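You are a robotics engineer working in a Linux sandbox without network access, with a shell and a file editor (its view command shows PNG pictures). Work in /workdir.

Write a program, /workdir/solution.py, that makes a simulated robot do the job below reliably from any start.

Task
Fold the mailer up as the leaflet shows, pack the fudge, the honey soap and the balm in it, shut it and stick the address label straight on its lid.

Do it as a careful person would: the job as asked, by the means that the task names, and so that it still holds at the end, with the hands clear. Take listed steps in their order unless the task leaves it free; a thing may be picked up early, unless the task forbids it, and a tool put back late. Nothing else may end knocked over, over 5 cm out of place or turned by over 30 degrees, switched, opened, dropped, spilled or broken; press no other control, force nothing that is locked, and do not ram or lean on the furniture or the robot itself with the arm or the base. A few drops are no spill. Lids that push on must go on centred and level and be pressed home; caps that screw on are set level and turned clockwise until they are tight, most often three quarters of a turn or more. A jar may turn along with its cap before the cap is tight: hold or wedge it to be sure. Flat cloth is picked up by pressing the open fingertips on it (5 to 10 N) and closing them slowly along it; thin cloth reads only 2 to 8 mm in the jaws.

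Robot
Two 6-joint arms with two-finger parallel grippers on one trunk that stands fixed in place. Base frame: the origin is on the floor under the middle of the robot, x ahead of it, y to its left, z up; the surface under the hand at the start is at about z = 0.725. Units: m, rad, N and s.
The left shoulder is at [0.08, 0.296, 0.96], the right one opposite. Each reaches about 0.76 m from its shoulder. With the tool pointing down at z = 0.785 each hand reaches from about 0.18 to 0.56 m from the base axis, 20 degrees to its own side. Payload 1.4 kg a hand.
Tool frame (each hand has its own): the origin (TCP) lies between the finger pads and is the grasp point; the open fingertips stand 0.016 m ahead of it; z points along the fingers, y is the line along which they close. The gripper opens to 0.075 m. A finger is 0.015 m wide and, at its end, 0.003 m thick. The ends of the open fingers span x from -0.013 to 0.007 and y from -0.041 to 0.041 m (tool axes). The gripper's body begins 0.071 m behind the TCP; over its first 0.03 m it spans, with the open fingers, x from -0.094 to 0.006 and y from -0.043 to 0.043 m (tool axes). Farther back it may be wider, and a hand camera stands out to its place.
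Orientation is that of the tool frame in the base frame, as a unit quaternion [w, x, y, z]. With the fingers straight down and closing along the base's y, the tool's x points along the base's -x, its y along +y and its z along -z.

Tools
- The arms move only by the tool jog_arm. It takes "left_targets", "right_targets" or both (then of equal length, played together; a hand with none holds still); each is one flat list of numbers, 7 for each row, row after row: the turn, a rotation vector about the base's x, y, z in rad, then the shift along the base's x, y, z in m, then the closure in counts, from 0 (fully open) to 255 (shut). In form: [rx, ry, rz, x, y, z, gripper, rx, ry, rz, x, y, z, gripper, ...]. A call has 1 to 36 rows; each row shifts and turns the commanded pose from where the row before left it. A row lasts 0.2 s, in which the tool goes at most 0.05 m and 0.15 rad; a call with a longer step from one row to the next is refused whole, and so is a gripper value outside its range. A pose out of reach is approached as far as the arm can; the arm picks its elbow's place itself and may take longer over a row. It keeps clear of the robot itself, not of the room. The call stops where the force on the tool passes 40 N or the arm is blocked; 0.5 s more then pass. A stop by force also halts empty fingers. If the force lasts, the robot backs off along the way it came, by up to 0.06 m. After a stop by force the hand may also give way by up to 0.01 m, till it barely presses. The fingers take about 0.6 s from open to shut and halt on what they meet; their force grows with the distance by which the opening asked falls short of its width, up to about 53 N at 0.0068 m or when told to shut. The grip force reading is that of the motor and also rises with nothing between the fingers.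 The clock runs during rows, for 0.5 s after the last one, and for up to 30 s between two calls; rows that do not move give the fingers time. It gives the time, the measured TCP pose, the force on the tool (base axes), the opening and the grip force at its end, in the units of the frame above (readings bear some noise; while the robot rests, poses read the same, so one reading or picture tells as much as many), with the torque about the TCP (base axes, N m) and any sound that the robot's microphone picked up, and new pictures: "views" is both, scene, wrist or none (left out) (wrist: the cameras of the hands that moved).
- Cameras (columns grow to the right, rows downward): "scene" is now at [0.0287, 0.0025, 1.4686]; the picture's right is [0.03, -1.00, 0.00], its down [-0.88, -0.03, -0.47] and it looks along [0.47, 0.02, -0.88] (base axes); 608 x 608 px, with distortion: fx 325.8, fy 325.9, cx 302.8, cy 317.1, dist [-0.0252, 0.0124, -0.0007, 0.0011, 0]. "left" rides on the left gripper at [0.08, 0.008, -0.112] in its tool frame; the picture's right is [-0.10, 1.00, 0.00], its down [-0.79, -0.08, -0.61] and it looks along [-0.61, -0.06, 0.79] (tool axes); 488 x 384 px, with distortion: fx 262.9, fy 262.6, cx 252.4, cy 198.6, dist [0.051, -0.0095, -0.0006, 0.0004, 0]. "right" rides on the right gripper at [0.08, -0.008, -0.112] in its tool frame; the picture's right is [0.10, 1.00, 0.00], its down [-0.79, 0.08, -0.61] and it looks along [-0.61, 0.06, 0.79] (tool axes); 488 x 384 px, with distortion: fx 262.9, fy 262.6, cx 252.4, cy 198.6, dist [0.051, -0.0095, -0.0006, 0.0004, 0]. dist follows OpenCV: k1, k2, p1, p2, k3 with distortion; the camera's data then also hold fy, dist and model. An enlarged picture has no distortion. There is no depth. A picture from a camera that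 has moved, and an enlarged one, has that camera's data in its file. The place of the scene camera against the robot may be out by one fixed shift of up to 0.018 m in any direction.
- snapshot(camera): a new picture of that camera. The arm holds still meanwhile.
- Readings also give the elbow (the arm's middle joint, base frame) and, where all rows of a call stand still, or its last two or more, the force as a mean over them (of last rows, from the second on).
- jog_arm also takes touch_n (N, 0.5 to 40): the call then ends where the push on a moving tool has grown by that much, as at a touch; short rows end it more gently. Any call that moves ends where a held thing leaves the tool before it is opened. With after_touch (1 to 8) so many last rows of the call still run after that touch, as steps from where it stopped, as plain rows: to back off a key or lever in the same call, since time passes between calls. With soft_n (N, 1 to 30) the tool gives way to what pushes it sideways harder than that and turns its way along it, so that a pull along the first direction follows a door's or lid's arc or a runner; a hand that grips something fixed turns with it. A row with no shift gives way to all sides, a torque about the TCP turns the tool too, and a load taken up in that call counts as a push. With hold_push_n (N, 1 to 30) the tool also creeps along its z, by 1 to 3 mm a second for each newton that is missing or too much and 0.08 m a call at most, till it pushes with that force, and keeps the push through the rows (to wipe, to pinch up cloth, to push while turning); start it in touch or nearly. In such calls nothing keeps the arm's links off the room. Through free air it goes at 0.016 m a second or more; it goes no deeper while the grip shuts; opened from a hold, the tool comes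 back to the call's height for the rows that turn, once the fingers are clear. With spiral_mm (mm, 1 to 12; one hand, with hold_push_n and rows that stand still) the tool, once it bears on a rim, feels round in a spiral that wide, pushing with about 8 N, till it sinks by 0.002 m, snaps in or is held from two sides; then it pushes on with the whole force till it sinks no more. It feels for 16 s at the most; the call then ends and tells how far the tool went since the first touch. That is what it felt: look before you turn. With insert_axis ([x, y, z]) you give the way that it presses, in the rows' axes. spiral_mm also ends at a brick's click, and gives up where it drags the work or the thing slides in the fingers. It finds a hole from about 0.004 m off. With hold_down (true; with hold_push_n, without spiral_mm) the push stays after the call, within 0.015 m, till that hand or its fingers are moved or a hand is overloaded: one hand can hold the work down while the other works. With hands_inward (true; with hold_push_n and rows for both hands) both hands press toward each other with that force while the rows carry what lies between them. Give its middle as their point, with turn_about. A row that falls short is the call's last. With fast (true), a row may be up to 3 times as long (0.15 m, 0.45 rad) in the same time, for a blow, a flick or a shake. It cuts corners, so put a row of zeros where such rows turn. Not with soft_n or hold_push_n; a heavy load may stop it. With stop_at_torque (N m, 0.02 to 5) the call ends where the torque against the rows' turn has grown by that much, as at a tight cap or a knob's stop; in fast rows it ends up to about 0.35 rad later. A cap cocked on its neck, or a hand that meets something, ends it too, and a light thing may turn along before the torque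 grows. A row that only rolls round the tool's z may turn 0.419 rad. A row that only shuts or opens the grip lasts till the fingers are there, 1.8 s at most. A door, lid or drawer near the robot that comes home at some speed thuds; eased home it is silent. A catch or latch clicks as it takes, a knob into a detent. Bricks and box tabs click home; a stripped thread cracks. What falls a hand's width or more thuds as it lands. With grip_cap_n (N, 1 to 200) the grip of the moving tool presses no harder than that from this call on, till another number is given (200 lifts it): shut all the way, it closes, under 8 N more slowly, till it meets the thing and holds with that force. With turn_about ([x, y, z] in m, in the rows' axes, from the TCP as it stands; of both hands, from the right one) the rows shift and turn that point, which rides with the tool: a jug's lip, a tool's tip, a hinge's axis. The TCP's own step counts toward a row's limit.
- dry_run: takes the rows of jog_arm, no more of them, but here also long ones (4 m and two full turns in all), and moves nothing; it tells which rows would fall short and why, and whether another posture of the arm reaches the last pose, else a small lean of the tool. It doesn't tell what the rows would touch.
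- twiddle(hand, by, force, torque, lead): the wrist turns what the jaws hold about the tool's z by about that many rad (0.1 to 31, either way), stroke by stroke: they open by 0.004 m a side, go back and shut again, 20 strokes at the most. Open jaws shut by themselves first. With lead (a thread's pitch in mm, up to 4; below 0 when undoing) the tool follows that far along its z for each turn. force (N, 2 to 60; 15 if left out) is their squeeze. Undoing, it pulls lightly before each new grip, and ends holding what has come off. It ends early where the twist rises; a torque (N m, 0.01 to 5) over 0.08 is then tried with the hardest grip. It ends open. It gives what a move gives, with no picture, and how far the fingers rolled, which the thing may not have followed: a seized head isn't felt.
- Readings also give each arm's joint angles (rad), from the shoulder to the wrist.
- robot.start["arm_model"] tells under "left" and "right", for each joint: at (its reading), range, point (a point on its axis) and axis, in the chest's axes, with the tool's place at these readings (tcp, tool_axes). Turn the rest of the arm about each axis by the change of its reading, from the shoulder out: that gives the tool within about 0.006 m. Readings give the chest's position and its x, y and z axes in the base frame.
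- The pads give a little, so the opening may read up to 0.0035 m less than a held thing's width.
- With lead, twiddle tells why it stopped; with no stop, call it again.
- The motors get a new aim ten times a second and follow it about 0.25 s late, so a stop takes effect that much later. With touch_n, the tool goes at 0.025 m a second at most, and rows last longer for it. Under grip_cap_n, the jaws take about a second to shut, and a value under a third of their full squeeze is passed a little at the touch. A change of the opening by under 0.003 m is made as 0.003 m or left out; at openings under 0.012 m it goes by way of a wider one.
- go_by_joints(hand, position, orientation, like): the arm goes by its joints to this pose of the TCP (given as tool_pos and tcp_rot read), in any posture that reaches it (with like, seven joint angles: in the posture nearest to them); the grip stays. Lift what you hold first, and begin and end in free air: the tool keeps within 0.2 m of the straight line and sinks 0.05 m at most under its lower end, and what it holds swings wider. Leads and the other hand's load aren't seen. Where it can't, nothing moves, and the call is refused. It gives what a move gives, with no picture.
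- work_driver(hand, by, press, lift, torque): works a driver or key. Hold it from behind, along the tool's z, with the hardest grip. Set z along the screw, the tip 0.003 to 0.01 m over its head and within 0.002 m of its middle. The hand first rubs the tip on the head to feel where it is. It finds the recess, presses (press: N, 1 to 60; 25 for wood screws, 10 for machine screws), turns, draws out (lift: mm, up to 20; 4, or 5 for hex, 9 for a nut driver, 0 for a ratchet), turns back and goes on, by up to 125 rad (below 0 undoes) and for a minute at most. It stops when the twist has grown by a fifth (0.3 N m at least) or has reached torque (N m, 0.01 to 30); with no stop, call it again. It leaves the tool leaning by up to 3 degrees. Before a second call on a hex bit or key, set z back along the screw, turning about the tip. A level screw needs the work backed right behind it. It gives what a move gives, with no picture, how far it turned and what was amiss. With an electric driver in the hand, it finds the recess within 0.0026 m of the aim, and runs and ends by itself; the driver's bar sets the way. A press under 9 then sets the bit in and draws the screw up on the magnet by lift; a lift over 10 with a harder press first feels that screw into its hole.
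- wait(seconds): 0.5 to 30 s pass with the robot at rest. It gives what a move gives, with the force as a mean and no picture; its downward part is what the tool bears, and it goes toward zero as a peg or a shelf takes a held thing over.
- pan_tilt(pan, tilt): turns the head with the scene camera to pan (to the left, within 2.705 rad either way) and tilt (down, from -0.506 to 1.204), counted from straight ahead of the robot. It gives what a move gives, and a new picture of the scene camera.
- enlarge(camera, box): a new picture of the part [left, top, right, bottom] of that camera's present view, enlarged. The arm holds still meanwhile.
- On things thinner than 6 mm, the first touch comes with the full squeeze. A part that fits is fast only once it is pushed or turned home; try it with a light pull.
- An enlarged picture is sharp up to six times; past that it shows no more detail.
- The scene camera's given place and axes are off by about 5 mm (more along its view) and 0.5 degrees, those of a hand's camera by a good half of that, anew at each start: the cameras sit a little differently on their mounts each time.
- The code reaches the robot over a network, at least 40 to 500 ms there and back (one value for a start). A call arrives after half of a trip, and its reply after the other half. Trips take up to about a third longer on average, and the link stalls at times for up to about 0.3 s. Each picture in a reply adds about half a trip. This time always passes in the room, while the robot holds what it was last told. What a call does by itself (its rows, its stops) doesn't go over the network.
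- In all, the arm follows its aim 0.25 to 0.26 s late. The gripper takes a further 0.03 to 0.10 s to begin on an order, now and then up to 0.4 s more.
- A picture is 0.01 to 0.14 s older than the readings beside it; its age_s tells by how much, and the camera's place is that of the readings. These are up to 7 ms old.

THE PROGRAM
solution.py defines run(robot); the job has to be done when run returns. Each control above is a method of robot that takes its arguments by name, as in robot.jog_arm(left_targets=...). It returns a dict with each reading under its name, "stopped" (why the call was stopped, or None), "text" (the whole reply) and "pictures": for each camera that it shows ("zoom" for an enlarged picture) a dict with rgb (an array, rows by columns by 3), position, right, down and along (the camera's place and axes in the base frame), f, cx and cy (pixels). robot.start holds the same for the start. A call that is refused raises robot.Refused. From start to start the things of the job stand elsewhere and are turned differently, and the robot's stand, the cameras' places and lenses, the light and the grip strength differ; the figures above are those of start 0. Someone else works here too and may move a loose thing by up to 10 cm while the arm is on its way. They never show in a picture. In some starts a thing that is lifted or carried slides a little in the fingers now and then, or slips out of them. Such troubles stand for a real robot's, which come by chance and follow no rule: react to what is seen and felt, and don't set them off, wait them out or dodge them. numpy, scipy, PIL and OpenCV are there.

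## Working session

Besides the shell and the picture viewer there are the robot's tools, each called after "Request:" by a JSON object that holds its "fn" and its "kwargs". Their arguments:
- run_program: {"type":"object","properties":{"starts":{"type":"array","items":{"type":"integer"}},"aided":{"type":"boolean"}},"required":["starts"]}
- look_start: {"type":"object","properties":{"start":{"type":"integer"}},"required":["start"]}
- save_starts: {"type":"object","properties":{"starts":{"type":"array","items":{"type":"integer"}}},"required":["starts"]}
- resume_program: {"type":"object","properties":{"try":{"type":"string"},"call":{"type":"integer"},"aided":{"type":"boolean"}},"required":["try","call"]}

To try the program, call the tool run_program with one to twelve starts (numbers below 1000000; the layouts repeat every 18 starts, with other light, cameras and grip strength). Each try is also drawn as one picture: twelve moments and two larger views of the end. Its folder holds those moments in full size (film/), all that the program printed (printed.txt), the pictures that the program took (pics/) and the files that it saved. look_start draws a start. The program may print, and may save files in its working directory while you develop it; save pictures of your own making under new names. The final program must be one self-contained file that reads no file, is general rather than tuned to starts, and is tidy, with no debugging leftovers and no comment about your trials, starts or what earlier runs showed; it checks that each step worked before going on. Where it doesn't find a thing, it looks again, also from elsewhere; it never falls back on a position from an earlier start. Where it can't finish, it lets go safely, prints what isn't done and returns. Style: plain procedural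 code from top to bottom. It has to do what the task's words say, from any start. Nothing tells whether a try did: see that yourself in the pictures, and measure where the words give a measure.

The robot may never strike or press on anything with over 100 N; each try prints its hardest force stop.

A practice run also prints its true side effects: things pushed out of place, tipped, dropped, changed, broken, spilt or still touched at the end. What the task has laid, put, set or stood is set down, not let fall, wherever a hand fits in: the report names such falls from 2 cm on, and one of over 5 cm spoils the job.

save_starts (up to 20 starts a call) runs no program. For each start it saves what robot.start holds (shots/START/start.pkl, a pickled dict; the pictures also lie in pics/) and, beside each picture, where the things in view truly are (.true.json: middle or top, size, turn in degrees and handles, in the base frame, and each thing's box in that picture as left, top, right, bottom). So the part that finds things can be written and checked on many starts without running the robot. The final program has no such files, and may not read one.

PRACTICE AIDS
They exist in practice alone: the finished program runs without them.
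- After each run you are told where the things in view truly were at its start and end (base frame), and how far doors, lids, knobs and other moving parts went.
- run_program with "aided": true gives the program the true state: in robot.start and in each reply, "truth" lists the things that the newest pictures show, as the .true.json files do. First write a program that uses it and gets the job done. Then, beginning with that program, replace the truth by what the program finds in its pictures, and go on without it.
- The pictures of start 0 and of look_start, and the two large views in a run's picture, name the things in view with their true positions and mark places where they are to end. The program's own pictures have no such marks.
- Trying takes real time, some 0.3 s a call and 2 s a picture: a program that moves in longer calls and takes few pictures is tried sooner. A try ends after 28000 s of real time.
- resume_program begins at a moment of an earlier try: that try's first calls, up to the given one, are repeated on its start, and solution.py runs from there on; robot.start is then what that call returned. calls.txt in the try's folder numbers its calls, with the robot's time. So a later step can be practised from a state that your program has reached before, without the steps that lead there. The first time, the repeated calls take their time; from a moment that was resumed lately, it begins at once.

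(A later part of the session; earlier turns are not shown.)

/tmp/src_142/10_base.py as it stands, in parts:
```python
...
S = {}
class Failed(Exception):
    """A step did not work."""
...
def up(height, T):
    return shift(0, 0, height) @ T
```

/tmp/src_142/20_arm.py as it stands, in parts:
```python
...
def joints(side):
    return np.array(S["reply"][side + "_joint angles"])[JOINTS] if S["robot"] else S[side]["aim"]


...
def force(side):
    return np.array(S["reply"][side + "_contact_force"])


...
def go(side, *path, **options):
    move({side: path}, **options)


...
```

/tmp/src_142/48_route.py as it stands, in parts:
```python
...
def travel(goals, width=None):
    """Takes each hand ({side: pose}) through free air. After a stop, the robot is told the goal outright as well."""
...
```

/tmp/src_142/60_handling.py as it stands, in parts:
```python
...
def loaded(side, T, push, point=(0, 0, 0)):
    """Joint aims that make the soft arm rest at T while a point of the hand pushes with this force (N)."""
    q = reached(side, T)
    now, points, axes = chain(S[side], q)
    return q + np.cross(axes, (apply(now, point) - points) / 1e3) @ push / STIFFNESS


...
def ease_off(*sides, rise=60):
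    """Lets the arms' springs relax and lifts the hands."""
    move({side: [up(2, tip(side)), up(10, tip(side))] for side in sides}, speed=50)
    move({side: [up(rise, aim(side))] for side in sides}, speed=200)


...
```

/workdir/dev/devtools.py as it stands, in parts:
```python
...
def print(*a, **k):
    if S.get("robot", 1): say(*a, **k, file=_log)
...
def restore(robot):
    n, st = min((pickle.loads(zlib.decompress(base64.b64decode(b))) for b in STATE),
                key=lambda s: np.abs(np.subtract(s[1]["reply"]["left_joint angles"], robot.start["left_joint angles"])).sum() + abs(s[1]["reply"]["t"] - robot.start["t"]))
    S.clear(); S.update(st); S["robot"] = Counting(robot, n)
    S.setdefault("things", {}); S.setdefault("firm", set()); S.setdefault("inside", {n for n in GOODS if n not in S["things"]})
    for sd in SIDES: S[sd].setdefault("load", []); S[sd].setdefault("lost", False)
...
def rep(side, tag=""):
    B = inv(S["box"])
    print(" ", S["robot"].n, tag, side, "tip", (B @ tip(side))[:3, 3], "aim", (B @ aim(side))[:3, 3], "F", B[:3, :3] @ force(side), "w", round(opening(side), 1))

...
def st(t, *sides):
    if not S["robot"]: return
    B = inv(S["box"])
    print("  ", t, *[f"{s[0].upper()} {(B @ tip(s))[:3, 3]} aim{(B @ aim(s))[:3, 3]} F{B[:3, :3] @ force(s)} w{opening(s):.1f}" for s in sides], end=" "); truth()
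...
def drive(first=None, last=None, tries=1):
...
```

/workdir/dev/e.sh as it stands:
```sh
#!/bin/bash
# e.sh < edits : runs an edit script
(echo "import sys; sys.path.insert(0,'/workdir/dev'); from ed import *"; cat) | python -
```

```bash
cd /workdir && cat dev/devtools.py | cut -c1-190
```

```text
# ---------------------------------------------------------------- DEV ONLY
import pickle, base64, zlib, traceback, time
DEBUG, WHY, LOOK = 1, [], False
np.set_printoptions(precision=1, suppress=True, linewidth=220)
_log, say = open("log.txt", "w", buffering=1), print
def print(*a, **k):
    if S.get("robot", 1): say(*a, **k, file=_log)
class Counting:
    def __init__(self, robot, n): self.r, self.n, self.start, self.Refused, self.truth = robot, n, robot.start, robot.Refused, {}
    def __getattr__(self, name):
        def f(**kw):
            self.n += 1
            out = getattr(self.r, name)(**kw)
            if out.get("truth"): self.truth.update({t["name"]: t for t in out["truth"]}); self.fresh = {t["name"]: t for t in out["truth"]}
            if out.get("stopped"): print("   [stop]", self.n, str(out["stopped"])[:150])
            for k, v in out.items():
                if "out of reach" in k: print("   [SHORT]", self.n, k[:5], v[:150])
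            if name in ("jog_arm", "wait"):
                for line in out["text"].split("\n"):
                    if not re.match(r"t:|left[_ ]|right[_ ]|chest|head pan|stops so far|stopped|truth|picture", line) and line.strip(): print("   [note]", self.n, line[:160])
            return out
        return f
def mark(name):
    st = {k: v for k, v in S.items() if k != "robot"}
    st["reply"] = {k: v for k, v in st["reply"].items() if k != "pictures"}
    st["later"], st["busy"] = (st.get(k, np.zeros((0, 4)))[::7].astype(np.float16).astype(np.float32) for k in ("later", "busy"))
    st["overview"] = dict(st["overview"], rgb=np.zeros((608, 608, 0)), yellow=None, purple=None, green=None, teal=None, white=None)
    pickle.dump((S["robot"].n, st), open(f"state_{name}.pkl", "wb"))
    print("MARK", name, "call", S["robot"].n, "t", S["reply"]["t"])
def restore(robot):
    n, st = min((pickle.loads(zlib.decompress(base64.b64decode(b))) for b in STATE),
                key=lambda s: np.abs(np.subtract(s[1]["reply"]["left_joint angles"], robot.start["left_joint angles"])).sum() + abs(s[1]["reply"]["t"] - robot.start["t"]))
    S.clear(); S.update(st); S["robot"] = Counting(robot, n)
    S.setdefault("things", {}); S.setdefault("firm", set()); S.setdefault("inside", {n for n in GOODS if n not in S["things"]})
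    for sd in SIDES: S[sd].setdefault("load", []); S[sd].setdefault("lost", False)
SHORT = {"front wall": "F", "back wall": "B", "lid": "L", "tuck flap": "T", "front ear": "fe", "back ear": "be", "outer wall": "o", "wall top": "t", "inner wall": "i", "lid wing": "w"}
def truth(tag="", look=None):
    if not S["robot"]: return
    if LOOK if look is None else look:
        close_up(apply(S["box"], [(-130, -200, 0), (-130, 200, 0), (200, 200, 150), (200, -200, 150)]))
    out = []
    for n, t in sorted(getattr(S["robot"], "fresh", {}).items()):
        if "now" in t:
            n = n[7:]; pre = ""
            for sd in SIDES:
                if n.startswith(sd): pre = sd[0].upper(); n = n[len(sd) + 1:]
            if abs(t["now"]) > 0.6: out.append(f"{pre}{SHORT.get(n, n)}={t['now']:.0f}")
        elif n == "mailer": out.insert(0, f"box{[round(1e3 * c) for c in t['centre']]},{t['yaw']:.0f},{t['tilt']}")
    F = getattr(S["robot"], "fresh", {})
    for sd in SIDES:
        a = [F.get(f"mailer {sd} {k}", {}).get("now") for k in ("outer wall", "wall top", "inner wall")]
        if None not in a and a[2] > 60 and f"{sd} inner" not in S["firm"]:
            p = apply(panel_pose("left inner", dict(zip(("left outer", "left top", "left inner"), a))), (0, 227, 1.5)); out.append(f"TAB{a} {p[1]:.2f} {p[2]:.2f}")
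    print("T", S["robot"].n, tag, " ".join(out))
def rep(side, tag=""):
    B = inv(S["box"])
    print(" ", S["robot"].n, tag, side, "tip", (B @ tip(side))[:3, 3], "aim", (B @ aim(side))[:3, 3], "F", B[:3, :3] @ force(side), "w", round(opening(side), 1))

def show(tag=""):
    B = S["box"]
    print("  SEEN", tag, B[:2, 3], round(heading(B), 1), " ".join("".join(w[0] for w in k.split()) + f"={v:.0f}" for k, v in S["angles"].items() if abs(v) > 0.5 and k not in S["firm"]))
def overlay(name, view=None):
    view = view or close_up(np.vstack([corners(n, S["box"], S["angles"]) for n in PANELS]), 12)
    im = view["rgb"].astype(np.uint8).copy()
    for n in PANELS:
        c = project(view, corners(n, S["box"], S["angles"])); k = len(c) // 2
        cv2.polylines(im, [np.round(c[k:] * 16).astype(np.int32)], True, (255, 0, 0), 1, cv2.LINE_AA, 4)
    cv2.imwrite(name + ".png", im[..., ::-1])
def photo(name, camera=None):
    if not S["robot"]: return
    v = snapshot(camera) if camera else close_up(apply(S["box"], [(-130, -170, 0), (-130, 170, 0), (120, 170, 150), (120, -170, 150)]))
    cv2.imwrite(name + ".png", v["rgb"].astype(np.uint8)[..., ::-1])
def side_hand(p, az, el, spin=0): return hand(p, -az, 0, -(90 - el)) @ turn(Z, spin)
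def st(t, *sides):
    if not S["robot"]: return
    B = inv(S["box"])
    print("  ", t, *[f"{s[0].upper()} {(B @ tip(s))[:3, 3]} aim{(B @ aim(s))[:3, 3]} F{B[:3, :3] @ force(s)} w{opening(s):.1f}" for s in sides], end=" "); truth()
def wz(name, side, box=(190, 110, 310, 200)):
    im = S["robot"].enlarge(camera=side, box=list(box))["pictures"]["zoom"]["rgb"]
    cv2.imwrite(name + ".png", im[..., :3][..., ::-1])
def zoom(name, *pts, margin=10):
    v = close_up(apply(S["box"], pts), margin)
    cv2.imwrite(name + ".png", v["rgb"].astype(np.uint8)[..., ::-1])
def true_pose(t):
    return shift(1e3 * np.array(t["centre"])) @ turn(Z, t["yaw"])
def goods(tag):
    if not S["robot"]: return
    T = S["robot"].truth
    if "mailer" not in T: return
    B = inv(shift(0, 0, -1.5) @ true_pose(T["mailer"]) @ turn(Z, 90))
    if tag == "held": print("     tip", (inv(S["box"]) @ tip("left"))[:3, 3], end="")
    print("   G", tag, *[f"{k} {(B @ true_pose(T[k]))[:3, 3]} {wrap(heading(B @ true_pose(T[k])), 180):.0f} t{T[k]['tilt']}" for k in ("fudge", "honey soap", "balm") if k in T])
def lab(tag):
    if not S["robot"]: return
    v = close_up(apply(tip("right") if tag in ("around", "bent", "shut", "lifted") else label_spot(), [(80, 80, 60), (-80, -80, 60), (80, -80, -20), (-80, 80, -20)]))
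    im = v["rgb"].astype(np.uint8).copy()
    for q in project(v, apply(tip("right"), [(0, 0, 0), (86, 0, -135), (6, 0, -70)])): cv2.circle(im, tuple(int(c) for c in q), 3, (255, 0, 0), -1)
    cv2.imwrite("lab_" + tag + ".png", im[..., ::-1])
    T = S["robot"].truth; t = T.get("address label")
    if t: B = inv(shift(0, 0, -1.5) @ true_pose(T["mailer"]) @ turn(Z, 90)) @ true_pose(t) @ turn(Z, 90)
    if t and tag in ("around", "shut", "lifted", "above"): print("     in hand", apply(inv(tip("right")) @ S["box"], B[:3, 3]), "q", np.degrees(joints("right")), "lag", round(lag("right"), 1
    print("   LAB", S["robot"].n, tag, force("right"), round(opening("right"), 1), t and (B[:3, 3], round(heading(B)), t["tilt"], t["foot_top_z"]))
NAMES = ["cal left", "calibrate", "ready", "back", "second", "front", "rears", "lside", "rside", "topack", "fudge", "soap", "balm", "tuck", "rwing", "lwing", "shut", "label"]
SHORTS = {what: name for (what, _), name in zip(JOB, NAMES)}
def drive(first=None, last=None, tries=1):
    S.setdefault("later", np.zeros((0, 4)))
    if first: S["way"] = None
    if isinstance(S.get("busy"), tuple): S["busy"] = S["busy"][0]
    for what, step in JOB[NAMES.index(first) + 1 if first else 0:NAMES.index(last) + 1 if last else None]:
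        t0, name = time.process_time(), SHORTS[what]
        try:
            if tries == 1:
                S["tries"] = 0; step()
            else: attempt(what, step)
        except (Failed, S["robot"].Refused) as why:
            print("FAILED", name, why); say("GAVE UP", name, str(why)[:100]); truth(look=True); photo("failed_" + name)
            if tries > 1:
                with contextlib.suppress(Failed, S["robot"].Refused): retreat()
            return
        S["at"] = name; print("cpu", round(time.process_time() - t0, 1), end=" "); mark(name)
    say("ALL DONE")
```

```bash
cd /workdir && cat > dev/x.py <<'E'
def run(robot):
    global bear_down
    restore(robot)
    old = bear_down
    def slow(side, spot, load, aside=0.0):
        if not S["robot"] or load != 22: return old(side, spot, load, aside)
        free = force(side)[2]
        st("free", side); print(np.degrees(joints(side)))
        for s in (0.1, 0.2, 0.4, 0.6, 0.8):
            q = loaded(side, up(-load / 12, spot), aside - s * load * Z)
            go(side, q, speed=40, settle=2)
            st(s, side); print(np.degrees(joints(side)), np.degrees(q), S["reply"][side + "_torque"])
        raise Failed("enough")
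    bear_down = slow
    drive(S["at"], "back", 1)
E
python dev/build.py x 147_start65 ready 147_start66 ready
```

```text
resume 147_start65 call 78
resume 147_start66 call 78
```

Request:
{"fn": "resume_program", "kwargs": {"try": "147_start65", "call": 78, "aided": true}}

```text
start 65: the program ran to its end; ended at 244 s after 48 calls; force stops 0; side effects: gift is still touched; gift left dust is still touched; picture: runs/148_start65/film.png
truly, at the start (base frame, m): mailer middle [0.336, -0.063, 0.726], turned -81.0 degrees; fudge middle [0.367, 0.269, 0.734], turned 179.0 degrees; mailer inside top [0.34, -0.063, 0.728], turned -81.0 degrees; honey soap middle [0.537, 0.207, 0.734], turned -98.0 degrees; balm middle [0.405, 0.376, 0.734], turned -27.0 degrees; address label middle [0.537, -0.329, 0.8], turned -75.0 degrees; mailer right outer wall middle [0.356, -0.187, 0.726], turned to -0.0 degrees (shut 90.0, open 0.0); mailer right back ear middle [0.44, -0.163, 0.726], turned to 0.0 degrees (shut 90.0, open 0.0); mailer right wall top middle [0.361, -0.221, 0.726], turned to 0.0 degrees (shut 90.0, open 0.0); mailer left inner wall middle [0.306, 0.128, 0.726], turned to 0.0 degrees (shut 90.0, open 0.0); mailer back wall middle [0.423, -0.05, 0.726], turned to -0.0 degrees (shut 90.0, open 0.0); mailer right front ear middle [0.269, -0.19, 0.726], turned to -0.0 degrees (shut 90.0, open 0.0); mailer right inner wall middle [0.366, -0.255, 0.726], turned to 0.0 degrees (shut 90.0, open 0.0); mailer left wall top middle [0.311, 0.095, 0.726], turned to 0.0 degrees (shut 90.0, open 0.0); mailer front wall middle [0.25, -0.077, 0.726], turned to 0.0 degrees (shut 90.0, open 0.0); mailer right lid wing middle [0.525, -0.14, 0.726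], turned to 0.0 degrees (shut 90.0, open 0.0)
truly, at the end (base frame, m): mailer middle [0.338, -0.063, 0.726], turned -81.0 degrees; fudge middle [0.319, 0.446, 0.734], turned -135.0 degrees; mailer inside top [0.342, -0.063, 0.728], turned -81.0 degrees; honey soap middle [0.528, 0.361, 0.734], turned 180.0 degrees; balm middle [0.405, 0.376, 0.734], turned -27.0 degrees; address label middle [0.537, -0.329, 0.8], turned -75.0 degrees; mailer left lid wing middle [0.495, 0.061, 0.744], turned to 47.1 degrees (shut 90.0, open 0.0); mailer front wall middle [0.251, -0.077, 0.727], turned to 0.1 degrees (shut 90.0, open 0.0); mailer left back ear middle [0.405, 0.064, 0.727], turned to 0.1 degrees (shut 90.0, open 0.0); mailer right front ear middle [0.27, -0.19, 0.727], turned to 0.1 degrees (shut 90.0, open 0.0); mailer lid middle [0.51, -0.036, 0.727], turned to 0.1 degrees (shut 90.0, open 0.0); mailer right outer wall middle [0.357, -0.187, 0.727], turned to 0.1 degrees (shut 90.0, open 0.0); mailer back wall middle [0.425, -0.049, 0.726], turned to -0.0 degrees (shut 90.0, open 0.0); mailer left front ear middle [0.234, 0.037, 0.727], turned to 0.0 degrees (shut 90.0, open 0.0); mailer tuck flap middle [0.592, -0.023, 0.727], turned to 0.1 degrees (shut 90.0, open 0.0); mailer left outer wall middle [0.318, 0.06, 0.727], turned to 0.0 degrees (shut 90.0, open 0.0)
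truly, parts that move: mailer right outer wall turns from 90 (shut) to 0 (open) degrees: -0 at the start, -0 to 0.1 on the way, 0.1 at the end; mailer right back ear turns from 90 (shut) to 0 (open) degrees: 0 at the start, 0 to 0.1 on the way, 0.1 at the end; mailer right wall top turns from 90 (shut) to 0 (open) degrees: 0 at the start, 0 to 0 on the way, -0 at the end; mailer left inner wall turns from 90 (shut) to 0 (open) degrees: 0 at the start, 0 to 0 on the way, -0 at the end; mailer back wall turns from 90 (shut) to 0 (open) degrees: -0 at the start, -0.1 to -0 on the way, -0 at the end; mailer right front ear turns from 90 (shut) to 0 (open) degrees: -0 at the start, -0 to 0.1 on the way, 0.1 at the end; mailer right inner wall turns from 90 (shut) to 0 (open) degrees: 0 at the start, 0 to 0 on the way, -0 at the end; mailer left wall top turns from 90 (shut) to 0 (open) degrees: 0 at the start, 0 to 0 on the way, -0 at the end
GAVE UP back enough
```

Request:
{"fn": "resume_program", "kwargs": {"try": "147_start66", "call": 78, "aided": true}}

```text
start 66: the program ran to its end; ended at 211 s after 37 calls; force stops 0; side effects: gift is still touched; gift left dust is still touched; picture: runs/149_start66/film.png
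truly, at the start (base frame, m): mailer middle [0.326, -0.001, 0.726], turned -81.0 degrees; fudge middle [0.499, 0.432, 0.734], turned 77.0 degrees; mailer inside top [0.33, 0.0, 0.728], turned -81.0 degrees; honey soap middle [0.437, 0.315, 0.734], turned 29.0 degrees; balm middle [0.325, 0.306, 0.734], turned -103.0 degrees; address label middle [0.389, -0.358, 0.8], turned -53.0 degrees; mailer front wall middle [0.24, -0.014, 0.726], turned to -0.0 degrees (shut 90.0, open 0.0); mailer right front ear middle [0.258, -0.128, 0.726], turned to -0.0 degrees (shut 90.0, open 0.0); mailer right outer wall middle [0.345, -0.124, 0.726], turned to -0.0 degrees (shut 90.0, open 0.0); mailer right wall top middle [0.351, -0.159, 0.726], turned to 0.0 degrees (shut 90.0, open 0.0); mailer right inner wall middle [0.356, -0.193, 0.726], turned to 0.0 degrees (shut 90.0, open 0.0); mailer back wall middle [0.413, 0.013, 0.726], turned to -0.0 degrees (shut 90.0, open 0.0); mailer right back ear middle [0.43, -0.101, 0.726], turned to 0.0 degrees (shut 90.0, open 0.0); mailer left front ear middle [0.223, 0.1, 0.726], turned to -0.0 degrees (shut 90.0, open 0.0); mailer left outer wall middle [0.307, 0.123, 0.726], turned to -0.0 degrees (shut 90.0, open 0.0); mailer left wall top middle [0.302, 0.157, 0.726], turned to 0.0 degrees (shut 90.0, open 0.0)
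truly, at the end (base frame, m): mailer middle [0.327, -0.001, 0.726], turned -81.0 degrees; fudge middle [0.499, 0.432, 0.734], turned 77.0 degrees; mailer inside top [0.331, 0.0, 0.728], turned -81.0 degrees; honey soap middle [0.395, 0.405, 0.734], turned 90.0 degrees; balm middle [0.307, 0.38, 0.734], turned -73.0 degrees; address label middle [0.389, -0.358, 0.8], turned -53.0 degrees; mailer left lid wing middle [0.485, 0.123, 0.743], turned to 46.1 degrees (shut 90.0, open 0.0); mailer front wall middle [0.241, -0.014, 0.726], turned to 0.0 degrees (shut 90.0, open 0.0); mailer left back ear middle [0.395, 0.126, 0.727], turned to 0.2 degrees (shut 90.0, open 0.0); mailer right front ear middle [0.259, -0.128, 0.727], turned to 0.2 degrees (shut 90.0, open 0.0); mailer right outer wall middle [0.347, -0.124, 0.727], turned to 0.2 degrees (shut 90.0, open 0.0); mailer lid middle [0.5, 0.026, 0.727], turned to 0.1 degrees (shut 90.0, open 0.0); mailer back wall middle [0.414, 0.013, 0.726], turned to -0.0 degrees (shut 90.0, open 0.0); mailer left front ear middle [0.224, 0.099, 0.727], turned to 0.0 degrees (shut 90.0, open 0.0); mailer left outer wall middle [0.308, 0.123, 0.726], turned to 0.0 degrees (shut 90.0, open 0.0); mailer tuck flap middle [0.581, 0.038, 0.727], turned to 0.1 degrees (shut 90.0, open 0.0)
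truly, parts that move: mailer front wall turns from 90 (shut) to 0 (open) degrees: -0 at the start, -0 to -0 on the way, 0 at the end; mailer right front ear turns from 90 (shut) to 0 (open) degrees: -0 at the start, -0 to 0.2 on the way, 0.2 at the end; mailer right outer wall turns from 90 (shut) to 0 (open) degrees: -0 at the start, -0 to 0.2 on the way, 0.2 at the end; mailer right wall top turns from 90 (shut) to 0 (open) degrees: 0 at the start, 0 to 0 on the way, -0 at the end; mailer right inner wall turns from 90 (shut) to 0 (open) degrees: 0 at the start, 0 to 0 on the way, -0 at the end; mailer back wall turns from 90 (shut) to 0 (open) degrees: -0 at the start, -0.1 to -0 on the way, -0 at the end; mailer right back ear turns from 90 (shut) to 0 (open) degrees: 0 at the start, 0 to 0.1 on the way, 0.1 at the end; mailer left front ear turns from 90 (shut) to 0 (open) degrees: -0 at the start, -0 to -0 on the way, 0 at the end
GAVE UP back enough
```

```bash
cd /workdir && for r in $(ls runs | tail -2); do echo $r; tail -16 runs/$r/log.txt | cut -c1-200; done
```

```text
148_start65
T 114  box[336, -63, 727],-81,0
   around L [182.  105.4  27.1] aim[184.  105.1  26.4] F[-2.4  0.9  1.4] w22.0 R [-108.9 -401.2  254.1] aim[-112.1 -402.8  255. ] F[ 0.6 -0.8  0.1] w0.0 T 116  box[336, -63, 727],-81,0 Lw=44
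   free R [-32.6  -4.5  10.5] aim[-32.  -5.   9.] F[-0.2  0.3  1.8] w0.0 T 119  box[337, -64, 727],-81,0 Lw=47
[ 46.8  22.1 147.9 -24.7  86.7 -36.4]
   0.1 R [-33.9  -6.2   4.8] aim[-35.8  -7.3  -1.2] F[-7.8 -5.9 24.1] w0.0 T 120  box[337, -63, 726],-81,0 Lw=47
[ 46.7  23.5 148.2 -26.2  86.6 -36.6] [ 46.7  24.9 148.3 -27.2  86.5 -36.7] [-0.16, 0.23, -0.02]
   0.2 R [-34.   -6.1   4.4] aim[-39.6  -9.6  -3.4] F[-10.   -5.4  24.3] w0.0 T 121  box[338, -63, 726],-81,0 Lw=47
[ 46.9  23.6 148.2 -26.3  87.  -36.5] [ 46.7  25.  148.4 -26.3  86.3 -36.6] [-0.07, 0.07, 0.02]
   0.4 R [-34.8  -6.5   3.6] aim[-47.4 -14.4  -7.8] F[-10.1  -6.8  29.6] w0.0 T 122  box[338, -63, 726],-81,0 Lw=47
[ 46.9  23.7 148.3 -26.3  86.9 -36.5] [ 46.7  25.1 148.5 -24.7  86.1 -36.3] [-0.1, 0.14, 0.0]
   0.6 R [-36.3  -7.2   1.5] aim[-55.2 -19.2 -11.8] F[-7.5 -4.  28.9] w0.0 T 123  box[338, -63, 726],-81,0 Lw=47
[ 46.9  24.1 148.4 -26.5  86.8 -36.5] [ 46.7  25.3 148.7 -23.   85.8 -36. ] [-0.14, 0.11, -0.02]
   0.8 R [-37.5  -7.6   0.8] aim[-63.1 -24.  -15.5] F[-7.1 -3.6 28.2] w0.0 T 124  box[338, -63, 726],-81,0 Lw=47
[ 46.9  24.1 148.3 -26.   86.7 -36.4] [ 46.7  25.5 148.8 -21.4  85.6 -35.7] [-0.06, -0.04, -0.03]
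FAILED back enough
T 125  box[338, -63, 726],-81,0 Lw=47
149_start66
T 103  box[326, -1, 727],-81,0
   around L [183.4 106.2  28.9] aim[184.  105.5  26.1] F[-3.4  0.7  0.2] w22.1 R [ -91.4 -480.1  255.6] aim[ -95.7 -478.8  255. ] F[ 1.4 -1.8  1.3] w0.0 T 105  box[326, -1, 727],-81,0 Lw=43
   free R [-33.8  -3.2  10.3] aim[-32.  -5.   9.] F[ 0.9 -0.6  3.2] w0.0 T 108  box[327, -2, 727],-81,0 Lw=46
[ 57.4  26.9 139.2 -23.3  91.1 -30.3]
   0.1 R [-33.2  -6.    4.3] aim[-35.6  -8.   -1.4] F[-12.2  -8.4  28. ] w0.0 T 109  box[327, -1, 726],-81,0 Lw=46
[ 57.3  28.2 139.  -23.9  91.6 -30.1] [ 57.   29.2 139.3 -24.6  90.8 -30.1] [-0.29, 0.2, -0.02]
   0.2 R [-33.8  -6.    4. ] aim[-39.3 -11.1  -3.9] F[-12.4  -5.5  27.4] w0.0 T 110  box[327, -1, 726],-81,0 Lw=46
[ 57.2  28.2 139.1 -24.   91.3 -30.1] [ 57.   29.3 139.4 -23.7  90.6 -30. ] [-0.28, 0.11, -0.05]
   0.4 R [-34.6  -5.5   3.8] aim[-46.6 -17.2  -8.7] F[-9.6 -6.9 27.4] w0.0 T 111  box[327, -1, 726],-81,0 Lw=46
[ 57.3  28.2 139.3 -24.3  91.2 -30. ] [ 57.   29.4 139.5 -22.   90.2 -29.7] [-0.22, 0.13, -0.07]
   0.6 R [-35.7  -6.4   2.6] aim[-54.1 -23.5 -13.1] F[-8.8 -3.5 26.9] w0.0 T 112  box[327, -1, 726],-81,0 Lw=46
[ 57.2  28.3 139.5 -24.5  90.9 -29.9] [ 57.   29.6 139.7 -20.3  89.8 -29.3] [-0.23, 0.07, -0.02]
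   0.8 R [-38.3  -8.2   0. ] aim[-61.6 -29.9 -17.1] F[-6.2 -2.4 27.4] w0.0 T 113  box[327, -1, 726],-81,0 Lw=46
[ 57.3  28.6 139.7 -24.4  90.9 -29.8] [ 57.   29.8 139.9 -18.5  89.4 -29. ] [-0.17, 0.0, -0.04]
FAILED back enough
T 114  box[327, -1, 726],-81,0 Lw=46
```

```bash
cd /workdir && cat > dev/x.py <<'E'
def run(robot):
    global bear_down
    restore(robot)
    old = bear_down
    def slow(side, spot, load, aside=0.0):
        if not S["robot"] or load != 22: return old(side, spot, load, aside)
        for depth, share, speed in [(1.8, 0.8, 40), (1.8, 0.8, 40), (1.8, 0.8, 20), (0, 0.8, 40), (0, 0.6, 40), (-1.5, 0.8, 40), (1.8, 0.8, 40)]:
            free = force(side)[2]
            st("free", side)
            try:
                go(side, loaded(side, up(-depth, spot), aside - share * load * Z), speed=speed, settle=2)
            except Failed as why: print(why)
            st((depth, share, speed), side)
            ease_off(side)
            travel({side: up(80, spot)}, 0.0)
            go(side, up(6, spot), settle=1)
        raise Failed("enough")
    bear_down = slow
    drive(S["at"], "back", 1)
E
python dev/build.py x 147_start65 ready 147_start66 ready
```

```text
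resume 147_start65 call 78
resume 147_start66 call 78
```

Request:
{"fn": "resume_program", "kwargs": {"try": "147_start65", "call": 78, "aided": true}}

```text
start 65: the program ran to its end; ended at 296 s after 81 calls; force stops 3, the hardest at 47 N; side effects: gift left dust is still touched; picture: runs/150_start65/film.png
truly, at the start (base frame, m): mailer middle [0.336, -0.063, 0.726], turned -81.0 degrees; fudge middle [0.367, 0.269, 0.734], turned 179.0 degrees; mailer inside top [0.34, -0.063, 0.728], turned -81.0 degrees; honey soap middle [0.537, 0.207, 0.734], turned -98.0 degrees; balm middle [0.405, 0.376, 0.734], turned -27.0 degrees; address label middle [0.537, -0.329, 0.8], turned -75.0 degrees; mailer right outer wall middle [0.356, -0.187, 0.726], turned to -0.0 degrees (shut 90.0, open 0.0); mailer right back ear middle [0.44, -0.163, 0.726], turned to 0.0 degrees (shut 90.0, open 0.0); mailer right wall top middle [0.361, -0.221, 0.726], turned to 0.0 degrees (shut 90.0, open 0.0); mailer left inner wall middle [0.306, 0.128, 0.726], turned to 0.0 degrees (shut 90.0, open 0.0); mailer back wall middle [0.423, -0.05, 0.726], turned to -0.0 degrees (shut 90.0, open 0.0); mailer right front ear middle [0.269, -0.19, 0.726], turned to -0.0 degrees (shut 90.0, open 0.0); mailer right inner wall middle [0.366, -0.255, 0.726], turned to 0.0 degrees (shut 90.0, open 0.0); mailer left wall top middle [0.311, 0.095, 0.726], turned to 0.0 degrees (shut 90.0, open 0.0); mailer front wall middle [0.25, -0.077, 0.726], turned to 0.0 degrees (shut 90.0, open 0.0); mailer right lid wing middle [0.525, -0.14, 0.726], turned to 0.0 degrees (shut 90.0, open 0.0)
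truly, at the end (base frame, m): mailer middle [0.338, -0.063, 0.727], turned -81.0 degrees; fudge middle [0.319, 0.446, 0.734], turned -135.0 degrees; mailer inside top [0.342, -0.062, 0.728], turned -81.0 degrees; honey soap middle [0.528, 0.361, 0.734], turned 180.0 degrees; balm middle [0.405, 0.376, 0.734], turned -27.0 degrees; address label middle [0.537, -0.329, 0.8], turned -75.0 degrees; mailer left lid wing middle [0.496, 0.061, 0.744], turned to 46.7 degrees (shut 90.0, open 0.0); mailer front wall middle [0.252, -0.076, 0.727], turned to 0.1 degrees (shut 90.0, open 0.0); mailer left back ear middle [0.406, 0.064, 0.727], turned to 0.1 degrees (shut 90.0, open 0.0); mailer right front ear middle [0.27, -0.19, 0.727], turned to 0.1 degrees (shut 90.0, open 0.0); mailer lid middle [0.511, -0.036, 0.727], turned to 0.3 degrees (shut 90.0, open 0.0); mailer right outer wall middle [0.357, -0.186, 0.727], turned to 0.0 degrees (shut 90.0, open 0.0); mailer back wall middle [0.425, -0.049, 0.727], turned to -0.0 degrees (shut 90.0, open 0.0); mailer left front ear middle [0.235, 0.037, 0.727], turned to 0.0 degrees (shut 90.0, open 0.0); mailer tuck flap middle [0.592, -0.023, 0.727], turned to 0.1 degrees (shut 90.0, open 0.0); mailer left outer wall middle [0.319, 0.061, 0.727], turned to 0.0 degrees (shut 90.0, open 0.0)
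truly, parts that move: mailer right outer wall turns from 90 (shut) to 0 (open) degrees: -0 at the start, -0 to 0.1 on the way, 0 at the end; mailer right back ear turns from 90 (shut) to 0 (open) degrees: 0 at the start, 0 to 0.1 on the way, 0.1 at the end; mailer right wall top turns from 90 (shut) to 0 (open) degrees: 0 at the start, 0 to 0 on the way, -0 at the end; mailer left inner wall turns from 90 (shut) to 0 (open) degrees: 0 at the start, 0 to 0 on the way, -0 at the end; mailer back wall turns from 90 (shut) to 0 (open) degrees: -0 at the start, -0.1 to 0.1 on the way, -0 at the end; mailer right front ear turns from 90 (shut) to 0 (open) degrees: -0 at the start, -0 to 0.1 on the way, 0.1 at the end; mailer right inner wall turns from 90 (shut) to 0 (open) degrees: 0 at the start, 0 to 0 on the way, -0 at the end; mailer left wall top turns from 90 (shut) to 0 (open) degrees: 0 at the start, 0 to 0 on the way, -0 at the end
GAVE UP back enough
```

```bash
cd /workdir && for r in $(ls runs | tail -1); do echo $r; tail -22 runs/$r/log.txt | cut -c1-200; done
```

```text
150_start65
   free R [-31.7  -4.4  10.7] aim[-32.  -5.   9.] F[-0.8  0.9  2.4] w0.0 T 119  box[336, -64, 727],-81,0 Lw=47
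   [stop] 120 stopped in row 7 (right hand): the force on the tool passed its limit at 47 N (the readings are from after the stop); the commanded pose is now the me
stopped in row 7 (right hand): the force on the tool passed its limit at 47 N (the readings are from after the stop); the commanded pose is now the measured one
   (1.8, 0.8, 40) R [-34.   -8.    4.9] aim[-34.   -8.    4.9] F[-3.8 -2.9 15.2] w0.0 T 120  box[337, -63, 726],-81,0 Lw=47
   free R [-32.1  -4.5   9.7] aim[-32.  -5.   9.] F[0.5 0.4 1.4] w0.0 T 125  box[337, -63, 727],-81,0 Lw=47
   (1.8, 0.8, 40) R [-39.   -8.4  -0.1] aim[-63.1 -24.  -15.4] F[-11.   -4.3  36. ] w0.0 T 126  box[337, -63, 726],-81,0 Lw=47
   free R [-32.   -4.8   9. ] aim[-32.  -5.   9.] F[-0.3  0.1  1.2] w0.0 T 130  box[337, -63, 727],-81,0 Lw=47
   [stop] 131 stopped in row 14 (right hand): the force on the tool passed its limit at 41 N (the readings are from after the stop); the commanded pose is now the m
stopped in row 14 (right hand): the force on the tool passed its limit at 41 N (the readings are from after the stop); the commanded pose is now the measured one
   (1.8, 0.8, 20) R [-33.5  -4.9   5.2] aim[-33.5  -4.9   5.2] F[-6.2 -4.  19.2] w0.0 T 131  box[338, -63, 726],-81,0 Lw=47
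   free R [-31.7  -4.3   8.4] aim[-32.  -5.   9.] F[-0.  -0.1  2. ] w0.0 T 136  box[338, -63, 727],-81,0 Lw=47
   (0, 0.8, 40) R [-38.2  -7.2   0.6] aim[-63.1 -24.  -13.7] F[-6.6 -4.2 28.7] w0.0 T 137  box[338, -63, 726],-81,0 Lw=47
   free R [-31.6  -4.3   8.8] aim[-32.  -5.   9.] F[-0.4 -0.2  1.5] w0.0 T 141  box[338, -63, 727],-81,0 Lw=47
   (0, 0.6, 40) R [-36.1  -6.9   1.4] aim[-55.2 -19.2 -10. ] F[-8.8 -4.2 29.8] w0.0 T 142  box[338, -63, 726],-81,0 Lw=47
   free R [-31.9  -8.    8.9] aim[-32.  -5.   9.] F[-0.3  1.1  2.9] w0.0 T 146  box[338, -63, 727],-81,0 Lw=47
   (-1.5, 0.8, 40) R [-39.4 -10.1   1.7] aim[-63.2 -24.  -12.2] F[-6.  -5.3 27.7] w0.0 T 147  box[338, -63, 726],-81,0 Lw=47
   free R [-34.   -6.1   9.7] aim[-32.  -5.   9.] F[ 0.3 -0.   0.8] w0.0 T 151  box[338, -63, 727],-81,0 Lw=47
   [stop] 152 stopped in row 7 (right hand): the force on the tool passed its limit at 46 N (the readings are from after the stop); the commanded pose is now the me
stopped in row 7 (right hand): the force on the tool passed its limit at 46 N (the readings are from after the stop); the commanded pose is now the measured one
   (1.8, 0.8, 40) R [-35.1  -8.4   4.8] aim[-35.1  -8.4   4.8] F[-6.6 -5.4 20.1] w0.0 T 152  box[338, -63, 726],-81,0 Lw=47
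FAILED back enough
T 158  box[338, -63, 727],-81,0 Lw=47
```

```bash
cd /workdir && dev/e.sh <<'E'
rep('''    free = force(side)[2]
    go(side, loaded(side, up(-load / 12, spot), aside - 0.8 * load * Z), speed=40, settle=2)
''','''    free = force(side)[2]
    sink = load / 12 if load < 20 else 0.0
    go(side, loaded(side, up(-sink, spot), aside - 0.8 * load * Z), speed=40, settle=2)
    if load > 20: print("   bear", load, round(force(side)[2] - free, 1))  #D
''')
E
V='(None,2)' python dev/build.py r 147_start61 lwing 147_start71 fudge
```

```text
resume 147_start61 call 537
resume 147_start71 call 457
```

Request:
{"fn": "resume_program", "kwargs": {"try": "147_start61", "call": 537, "aided": true}}

```text
start 61: the program ran to its end; ended at 1291 s after 126 calls; force stops 0; side effects: none; picture: runs/151_start61/film.png
truly, at the start (base frame, m): mailer middle [0.317, -0.015, 0.726], turned -88.0 degrees; fudge middle [0.572, 0.225, 0.734], turned -130.0 degrees; mailer inside top [0.321, -0.015, 0.728], turned -88.0 degrees; honey soap middle [0.409, 0.222, 0.734], turned 0.0 degrees; balm middle [0.288, 0.313, 0.734], turned -154.0 degrees; address label middle [0.557, -0.433, 0.8], turned -54.0 degrees; mailer left inner wall middle [0.311, 0.179, 0.726], turned to 0.0 degrees (shut 90.0, open 0.0); mailer left wall top middle [0.312, 0.145, 0.726], turned to 0.0 degrees (shut 90.0, open 0.0); mailer left outer wall middle [0.313, 0.11, 0.726], turned to -0.0 degrees (shut 90.0, open 0.0); mailer left front ear middle [0.227, 0.098, 0.726], turned to -0.0 degrees (shut 90.0, open 0.0); mailer front wall middle [0.23, -0.017, 0.726], turned to 0.0 degrees (shut 90.0, open 0.0); mailer right front ear middle [0.234, -0.132, 0.726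], turned to -0.0 degrees (shut 90.0, open 0.0); mailer left back ear middle [0.4, 0.103, 0.726], turned to 0.0 degrees (shut 90.0, open 0.0); mailer right outer wall middle [0.321, -0.14, 0.726], turned to -0.0 degrees (shut 90.0, open 0.0); mailer right wall top middle [0.322, -0.174, 0.726], turned to 0.0 degrees (shut 90.0, open 0.0); mailer back wall middle [0.405, -0.012, 0.726], turned to -0.0 degrees (shut 90.0, open 0.0)
truly, at the end (base frame, m): mailer middle [0.415, -0.012, 0.726], turned -79.0 degrees; fudge middle [0.425, -0.057, 0.737], turned -168.0 degrees; mailer inside top [0.419, -0.011, 0.728], turned -79.0 degrees; honey soap middle [0.416, -0.008, 0.737], turned 15.0 degrees; balm middle [0.412, 0.04, 0.737], turned 69.0 degrees; address label middle [0.417, -0.028, 0.789], turned -79.0 degrees; label feeder middle [0.59, -0.409, 0.762], turned -54.0 degrees
truly, parts that move: mailer left inner wall turns from 90 (shut) to 0 (open) degrees: 0 at the start, 0 to 113.3 on the way, 90.3 at the end; mailer left wall top turns from 90 (shut) to 0 (open) degrees: 0 at the start, 0 to 97.4 on the way, 89 at the end; mailer left outer wall turns from 90 (shut) to 0 (open) degrees: -0 at the start, -0 to 90.4 on the way, 89.6 at the end; mailer left front ear turns from 90 (shut) to 0 (open) degrees: -0 at the start, -4.8 to 148.9 on the way, 89.5 at the end; mailer front wall turns from 90 (shut) to 0 (open) degrees: 0 at the start, 0 to 137.2 on the way, 89.3 at the end; mailer right front ear turns from 90 (shut) to 0 (open) degrees: -0 at the start, -4.8 to 148.7 on the way, 89.5 at the end; mailer left back ear turns from 90 (shut) to 0 (open) degrees: 0 at the start, -41.6 to 149.9 on the way, 89.5 at the end; mailer right outer wall turns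 from 90 (shut) to 0 (open) degrees: -0 at the start, -0.1 to 90.4 on the way, 89.6 at the end
ALL DONE
```

Request:
{"fn": "resume_program", "kwargs": {"try": "147_start71", "call": 457, "aided": true}}

```text
start 71: the program ran to its end; ended at 1303 s after 245 calls; force stops 0; side effects: none; picture: runs/152_start71/film.png
truly, at the start (base frame, m): mailer middle [0.371, 0.065, 0.726], turned -106.0 degrees; fudge middle [0.63, 0.26, 0.734], turned 62.0 degrees; mailer inside top [0.375, 0.064, 0.728], turned -106.0 degrees; honey soap middle [0.499, 0.432, 0.734], turned 93.0 degrees; balm middle [0.287, 0.353, 0.734], turned 31.0 degrees; address label middle [0.368, -0.361, 0.8], turned -88.0 degrees; mailer right front ear middle [0.256, -0.021, 0.726], turned to -0.0 degrees (shut 90.0, open 0.0); mailer right outer wall middle [0.337, -0.055, 0.726], turned to -0.0 degrees (shut 90.0, open 0.0); mailer right wall top middle [0.327, -0.088, 0.726], turned to 0.0 degrees (shut 90.0, open 0.0); mailer right inner wall middle [0.317, -0.121, 0.726], turned to 0.0 degrees (shut 90.0, open 0.0); mailer front wall middle [0.287, 0.09, 0.726], turned to 0.0 degrees (shut 90.0, open 0.0); mailer left front ear middle [0.32, 0.2, 0.726], turned to -0.0 degrees (shut 90.0, open 0.0); mailer right back ear middle [0.423, -0.069, 0.726], turned to 0.0 degrees (shut 90.0, open 0.0); mailer left inner wall middle [0.425, 0.252, 0.726], turned to 0.0 degrees (shut 90.0, open 0.0); mailer left wall top middle [0.416, 0.219, 0.726], turned to 0.0 degrees (shut 90.0, open 0.0); mailer left outer wall middle [0.406, 0.185, 0.726], turned to -0.0 degrees (shut 90.0, open 0.0)
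truly, at the end (base frame, m): mailer middle [0.381, -0.028, 0.726], turned -94.0 degrees; balm middle [0.391, 0.02, 0.737], turned -122.0 degrees; address label middle [0.38, -0.047, 0.789], turned -94.0 degrees; label feeder middle [0.408, -0.36, 0.762], turned -88.0 degrees; mailer right wall top middle [0.375, -0.118, 0.789], turned to 91.4 degrees (shut 90.0, open 0.0); mailer right front ear middle [0.344, -0.116, 0.757], turned to 89.5 degrees (shut 90.0, open 0.0); mailer right outer wall middle [0.375, -0.121, 0.758], turned to 89.6 degrees (shut 90.0, open 0.0); mailer right inner wall middle [0.376, -0.114, 0.758], turned to 88.0 degrees (shut 90.0, open 0.0); mailer right lid wing middle [0.377, -0.108, 0.764], turned to 95.0 degrees (shut 90.0, open 0.0)
truly, parts that move: mailer right front ear turns from 90 (shut) to 0 (open) degrees: -0 at the start, -14.3 to 150.6 on the way, 89.5 at the end; mailer right outer wall turns from 90 (shut) to 0 (open) degrees: -0 at the start, -0 to 90.4 on the way, 89.6 at the end; mailer right wall top turns from 90 (shut) to 0 (open) degrees: 0 at the start, 0 to 99.4 on the way, 91.4 at the end; mailer right inner wall turns from 90 (shut) to 0 (open) degrees: 0 at the start, -0.1 to 114.4 on the way, 88 at the end; mailer front wall turns from 90 (shut) to 0 (open) degrees: 0 at the start, 0 to 141.8 on the way, 89.4 at the end; mailer left front ear turns from 90 (shut) to 0 (open) degrees: -0 at the start, -14.3 to 146.3 on the way, 89.5 at the end; mailer right back ear turns from 90 (shut) to 0 (open) degrees: 0 at the start, -27.7 to 149.8 on the way, 89.5 at the end; mailer left inner wall turns from 90 (shut) to 0 (open) degrees: 0 at the start, -0.1 to 109.1 on the way, 90.7 at the end
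ALL DONE
```

```bash
cd /workdir && for r in $(ls runs | tail -2); do echo $r; grep -E "place|drag|hover|LAB|slide|on lid|Could|MARK|SHORT|stop|found|aside|inside|leant" runs/$r/log.txt | cut -c1-200; done
```

```text
151_start61
  place [383.5 -30.3  16. ] 4.0 staying inf 72 []
cpu 17.0 MARK shut call 579 t 1133.8
  place [425.5 -12.3  13. ] 2.0 staying inf 76 []
  drag {'left': (0, 70, -75, 30), 'right': (0, 70, -75, 30)} True 0.0 0.0
   found label [ 572.4 -432.8] 37 0.87
   hover label 0.85 [-11.    1.3   6.6] 0.6 (0, 1) 15 25
   found label [ 572.6 -432.6] 37 0.86
   hover label 0.81 [-12.2   1.1   7.9] 0.0 (0, 1) 15 25
   LAB 605 around [-3.2  1.9  2.1] 26.6 (array([  56.9, -441. ,   75.5]), 25, 0, [0.799, 0.801])
   LAB 607 bent [ 1.5 -1.7 -2. ] 26.6 (array([  56.9, -441. ,   76.5]), 25, 0, [0.8, 0.801])
   LAB 609 shut [-2.9  1.5  3.8] 0.1 (array([  57.9, -441.2,   79.5]), 25, 0, [0.8, 0.808])
   LAB 611 lifted [ 0.3  1.7 -2.3] 0.1 (array([  54.8, -441.6,  138.5]), 25, 22, [0.848, 0.878])
   slide 0.77 [ 0.  -1.8 -4. ] 0.4
   LAB 616 above [-1.5 -1.2  3.5] 0.1 (array([  3.2, -20. ,  96.5]), 0, 32, [0.799, 0.842])
   slide 0.69 [0.4 1.4 0. ] 0.0
   LAB 621 flat [-0.4 -0.4  3.6] 0.1 (array([  0.9, -16.5,  75.5]), 0, 4, [0.792, 0.808])
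   LAB 625 pinned [2.  0.7 0.1] 0.1 (array([ -0.1, -16.3,  73.5]), 0, 1, [0.791, 0.805])
   LAB 633 left [ 2.1 -1.2  0.4] 8.4 (array([ -1.1, -16.1,  64.5]), 0, 2, [0.787, 0.791])
   LAB 661 pressed [ 0.2 -0.2  0. ] 8.4 (array([ -1.1, -16.1,  64.5]), 0, 2, [0.787, 0.791])
   on lid 0.81 [-2.  2.] 0.0
cpu 18.0 MARK label call 663 t 1289.0
152_start71
   found soap [501.8 423.3] 87 0.5
   hover soap 0.8 [ 9.3  0.4 -0.7] 7 pitch 30 comfort 15
   inside soap 0.64 [3.3 1.9] 5
cpu 2.4 MARK soap call 481 t 875.7
   found balm [290.  341.2] 0 0.83
   hover balm 0.92 [ 3.9  1.6 -0.6] 0 pitch 12 comfort 15
   inside balm 0.68 [ 6.6 48.1] 0
cpu 1.9 MARK balm call 499 t 908.9
cpu 1.6 MARK tuck call 527 t 969.5
  place [388.4  23.6   0. ] 1.4 staying inf 76 []
cpu 2.8 MARK rwing call 562 t 1039.7
  place [392.4 -36.4   0. ] 1.0 staying 0.2 76 []
cpu 2.4 MARK lwing call 590 t 1096.0
  place [392.4 -36.4   0. ] 2.2 staying 9.2 76 [(1, ['rehearse', '<lambda>', 'label_steps', 'label_way'], 40, 33)]
cpu 20.4 MARK shut call 634 t 1197.0
   found label [ 384.6 -370.6] 2 0.92
   hover label 0.71 [-1.2 -1.7  3. ] 0.6 (-30, -1) 45 35
   LAB 641 around [-0.4  2.1  1.8] 53.8 (array([  10.3, -333.1,   75.5]), 6, 0, [0.799, 0.801])
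   LAB 643 bent [ 0.5  1.4 -2.5] 53.8 (array([  13.3, -332.9,   84.5]), 6, 0, [0.8, 0.818])
   LAB 645 shut [ 2.2 -1.7  2.8] 0.3 (array([  15.2, -332.7,   85.5]), 5, 1, [0.8, 0.821])
   LAB 647 lifted [ 0.1 -0.9 -2.7] 0.3 (array([   1.4, -334.7,  138.5]), 5, 50, [0.831, 0.895])
   slide 0.23 [-0.3  1.   1.6] 14.6
   LAB 652 above [-0.7 -3.7  1.1] 0.3 (array([  8.3, -18.5, 104.5]), 0, 41, [0.802, 0.856])
   slide 0.21 [-13.   26.7   0. ] -22.5
   LAB 657 flat [ 0.6 -0.4  1.7] 0.3 (array([  2.3, -18.9,  76.5]), 0, 7, [0.791, 0.812])
   LAB 661 pinned [ 0.8 -1.7  1. ] 0.3 (array([  2.3, -18.9,  75.5]), 0, 11, [0.789, 0.811])
   LAB 669 left [ 2.  -1.1  1. ] 8.6 (array([ -0.7, -19.1,  64.5]), 0, 2, [0.787, 0.791])
   LAB 700 pressed [-0.8  0.1  0.6] 8.6 (array([  0.3, -19. ,  64.5]), 0, 2, [0.787, 0.791])
   on lid 0.87 [-1.  -1.6] 0.0
cpu 4.0 MARK label call 702 t 1301.4
```

```bash
cd /workdir && cp -r src /tmp/src_153 && python dev/build.py final && wc solution.py && awk 'length>150' solution.py | cut -c1-170; V='(None,2)' python dev/build.py a
```

```text
 2220 13153 99119 solution.py
FINGER = np.array([(1, 2, -5, 6), (-5, 3, -19, 11), (-3, 5, -38, 10), (-25, 5, -40, 13), (-4, 9, -60, 12), (-28, 9, -60, 14), (-52, 9, -64, 14)], float)
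    go("right", up(-8, pinching(label, way, tilt, 0, width)), *[pinching(label, way, tilt, bent, width) for bent in np.linspace(0, tilt, 4)], speed=40)
```

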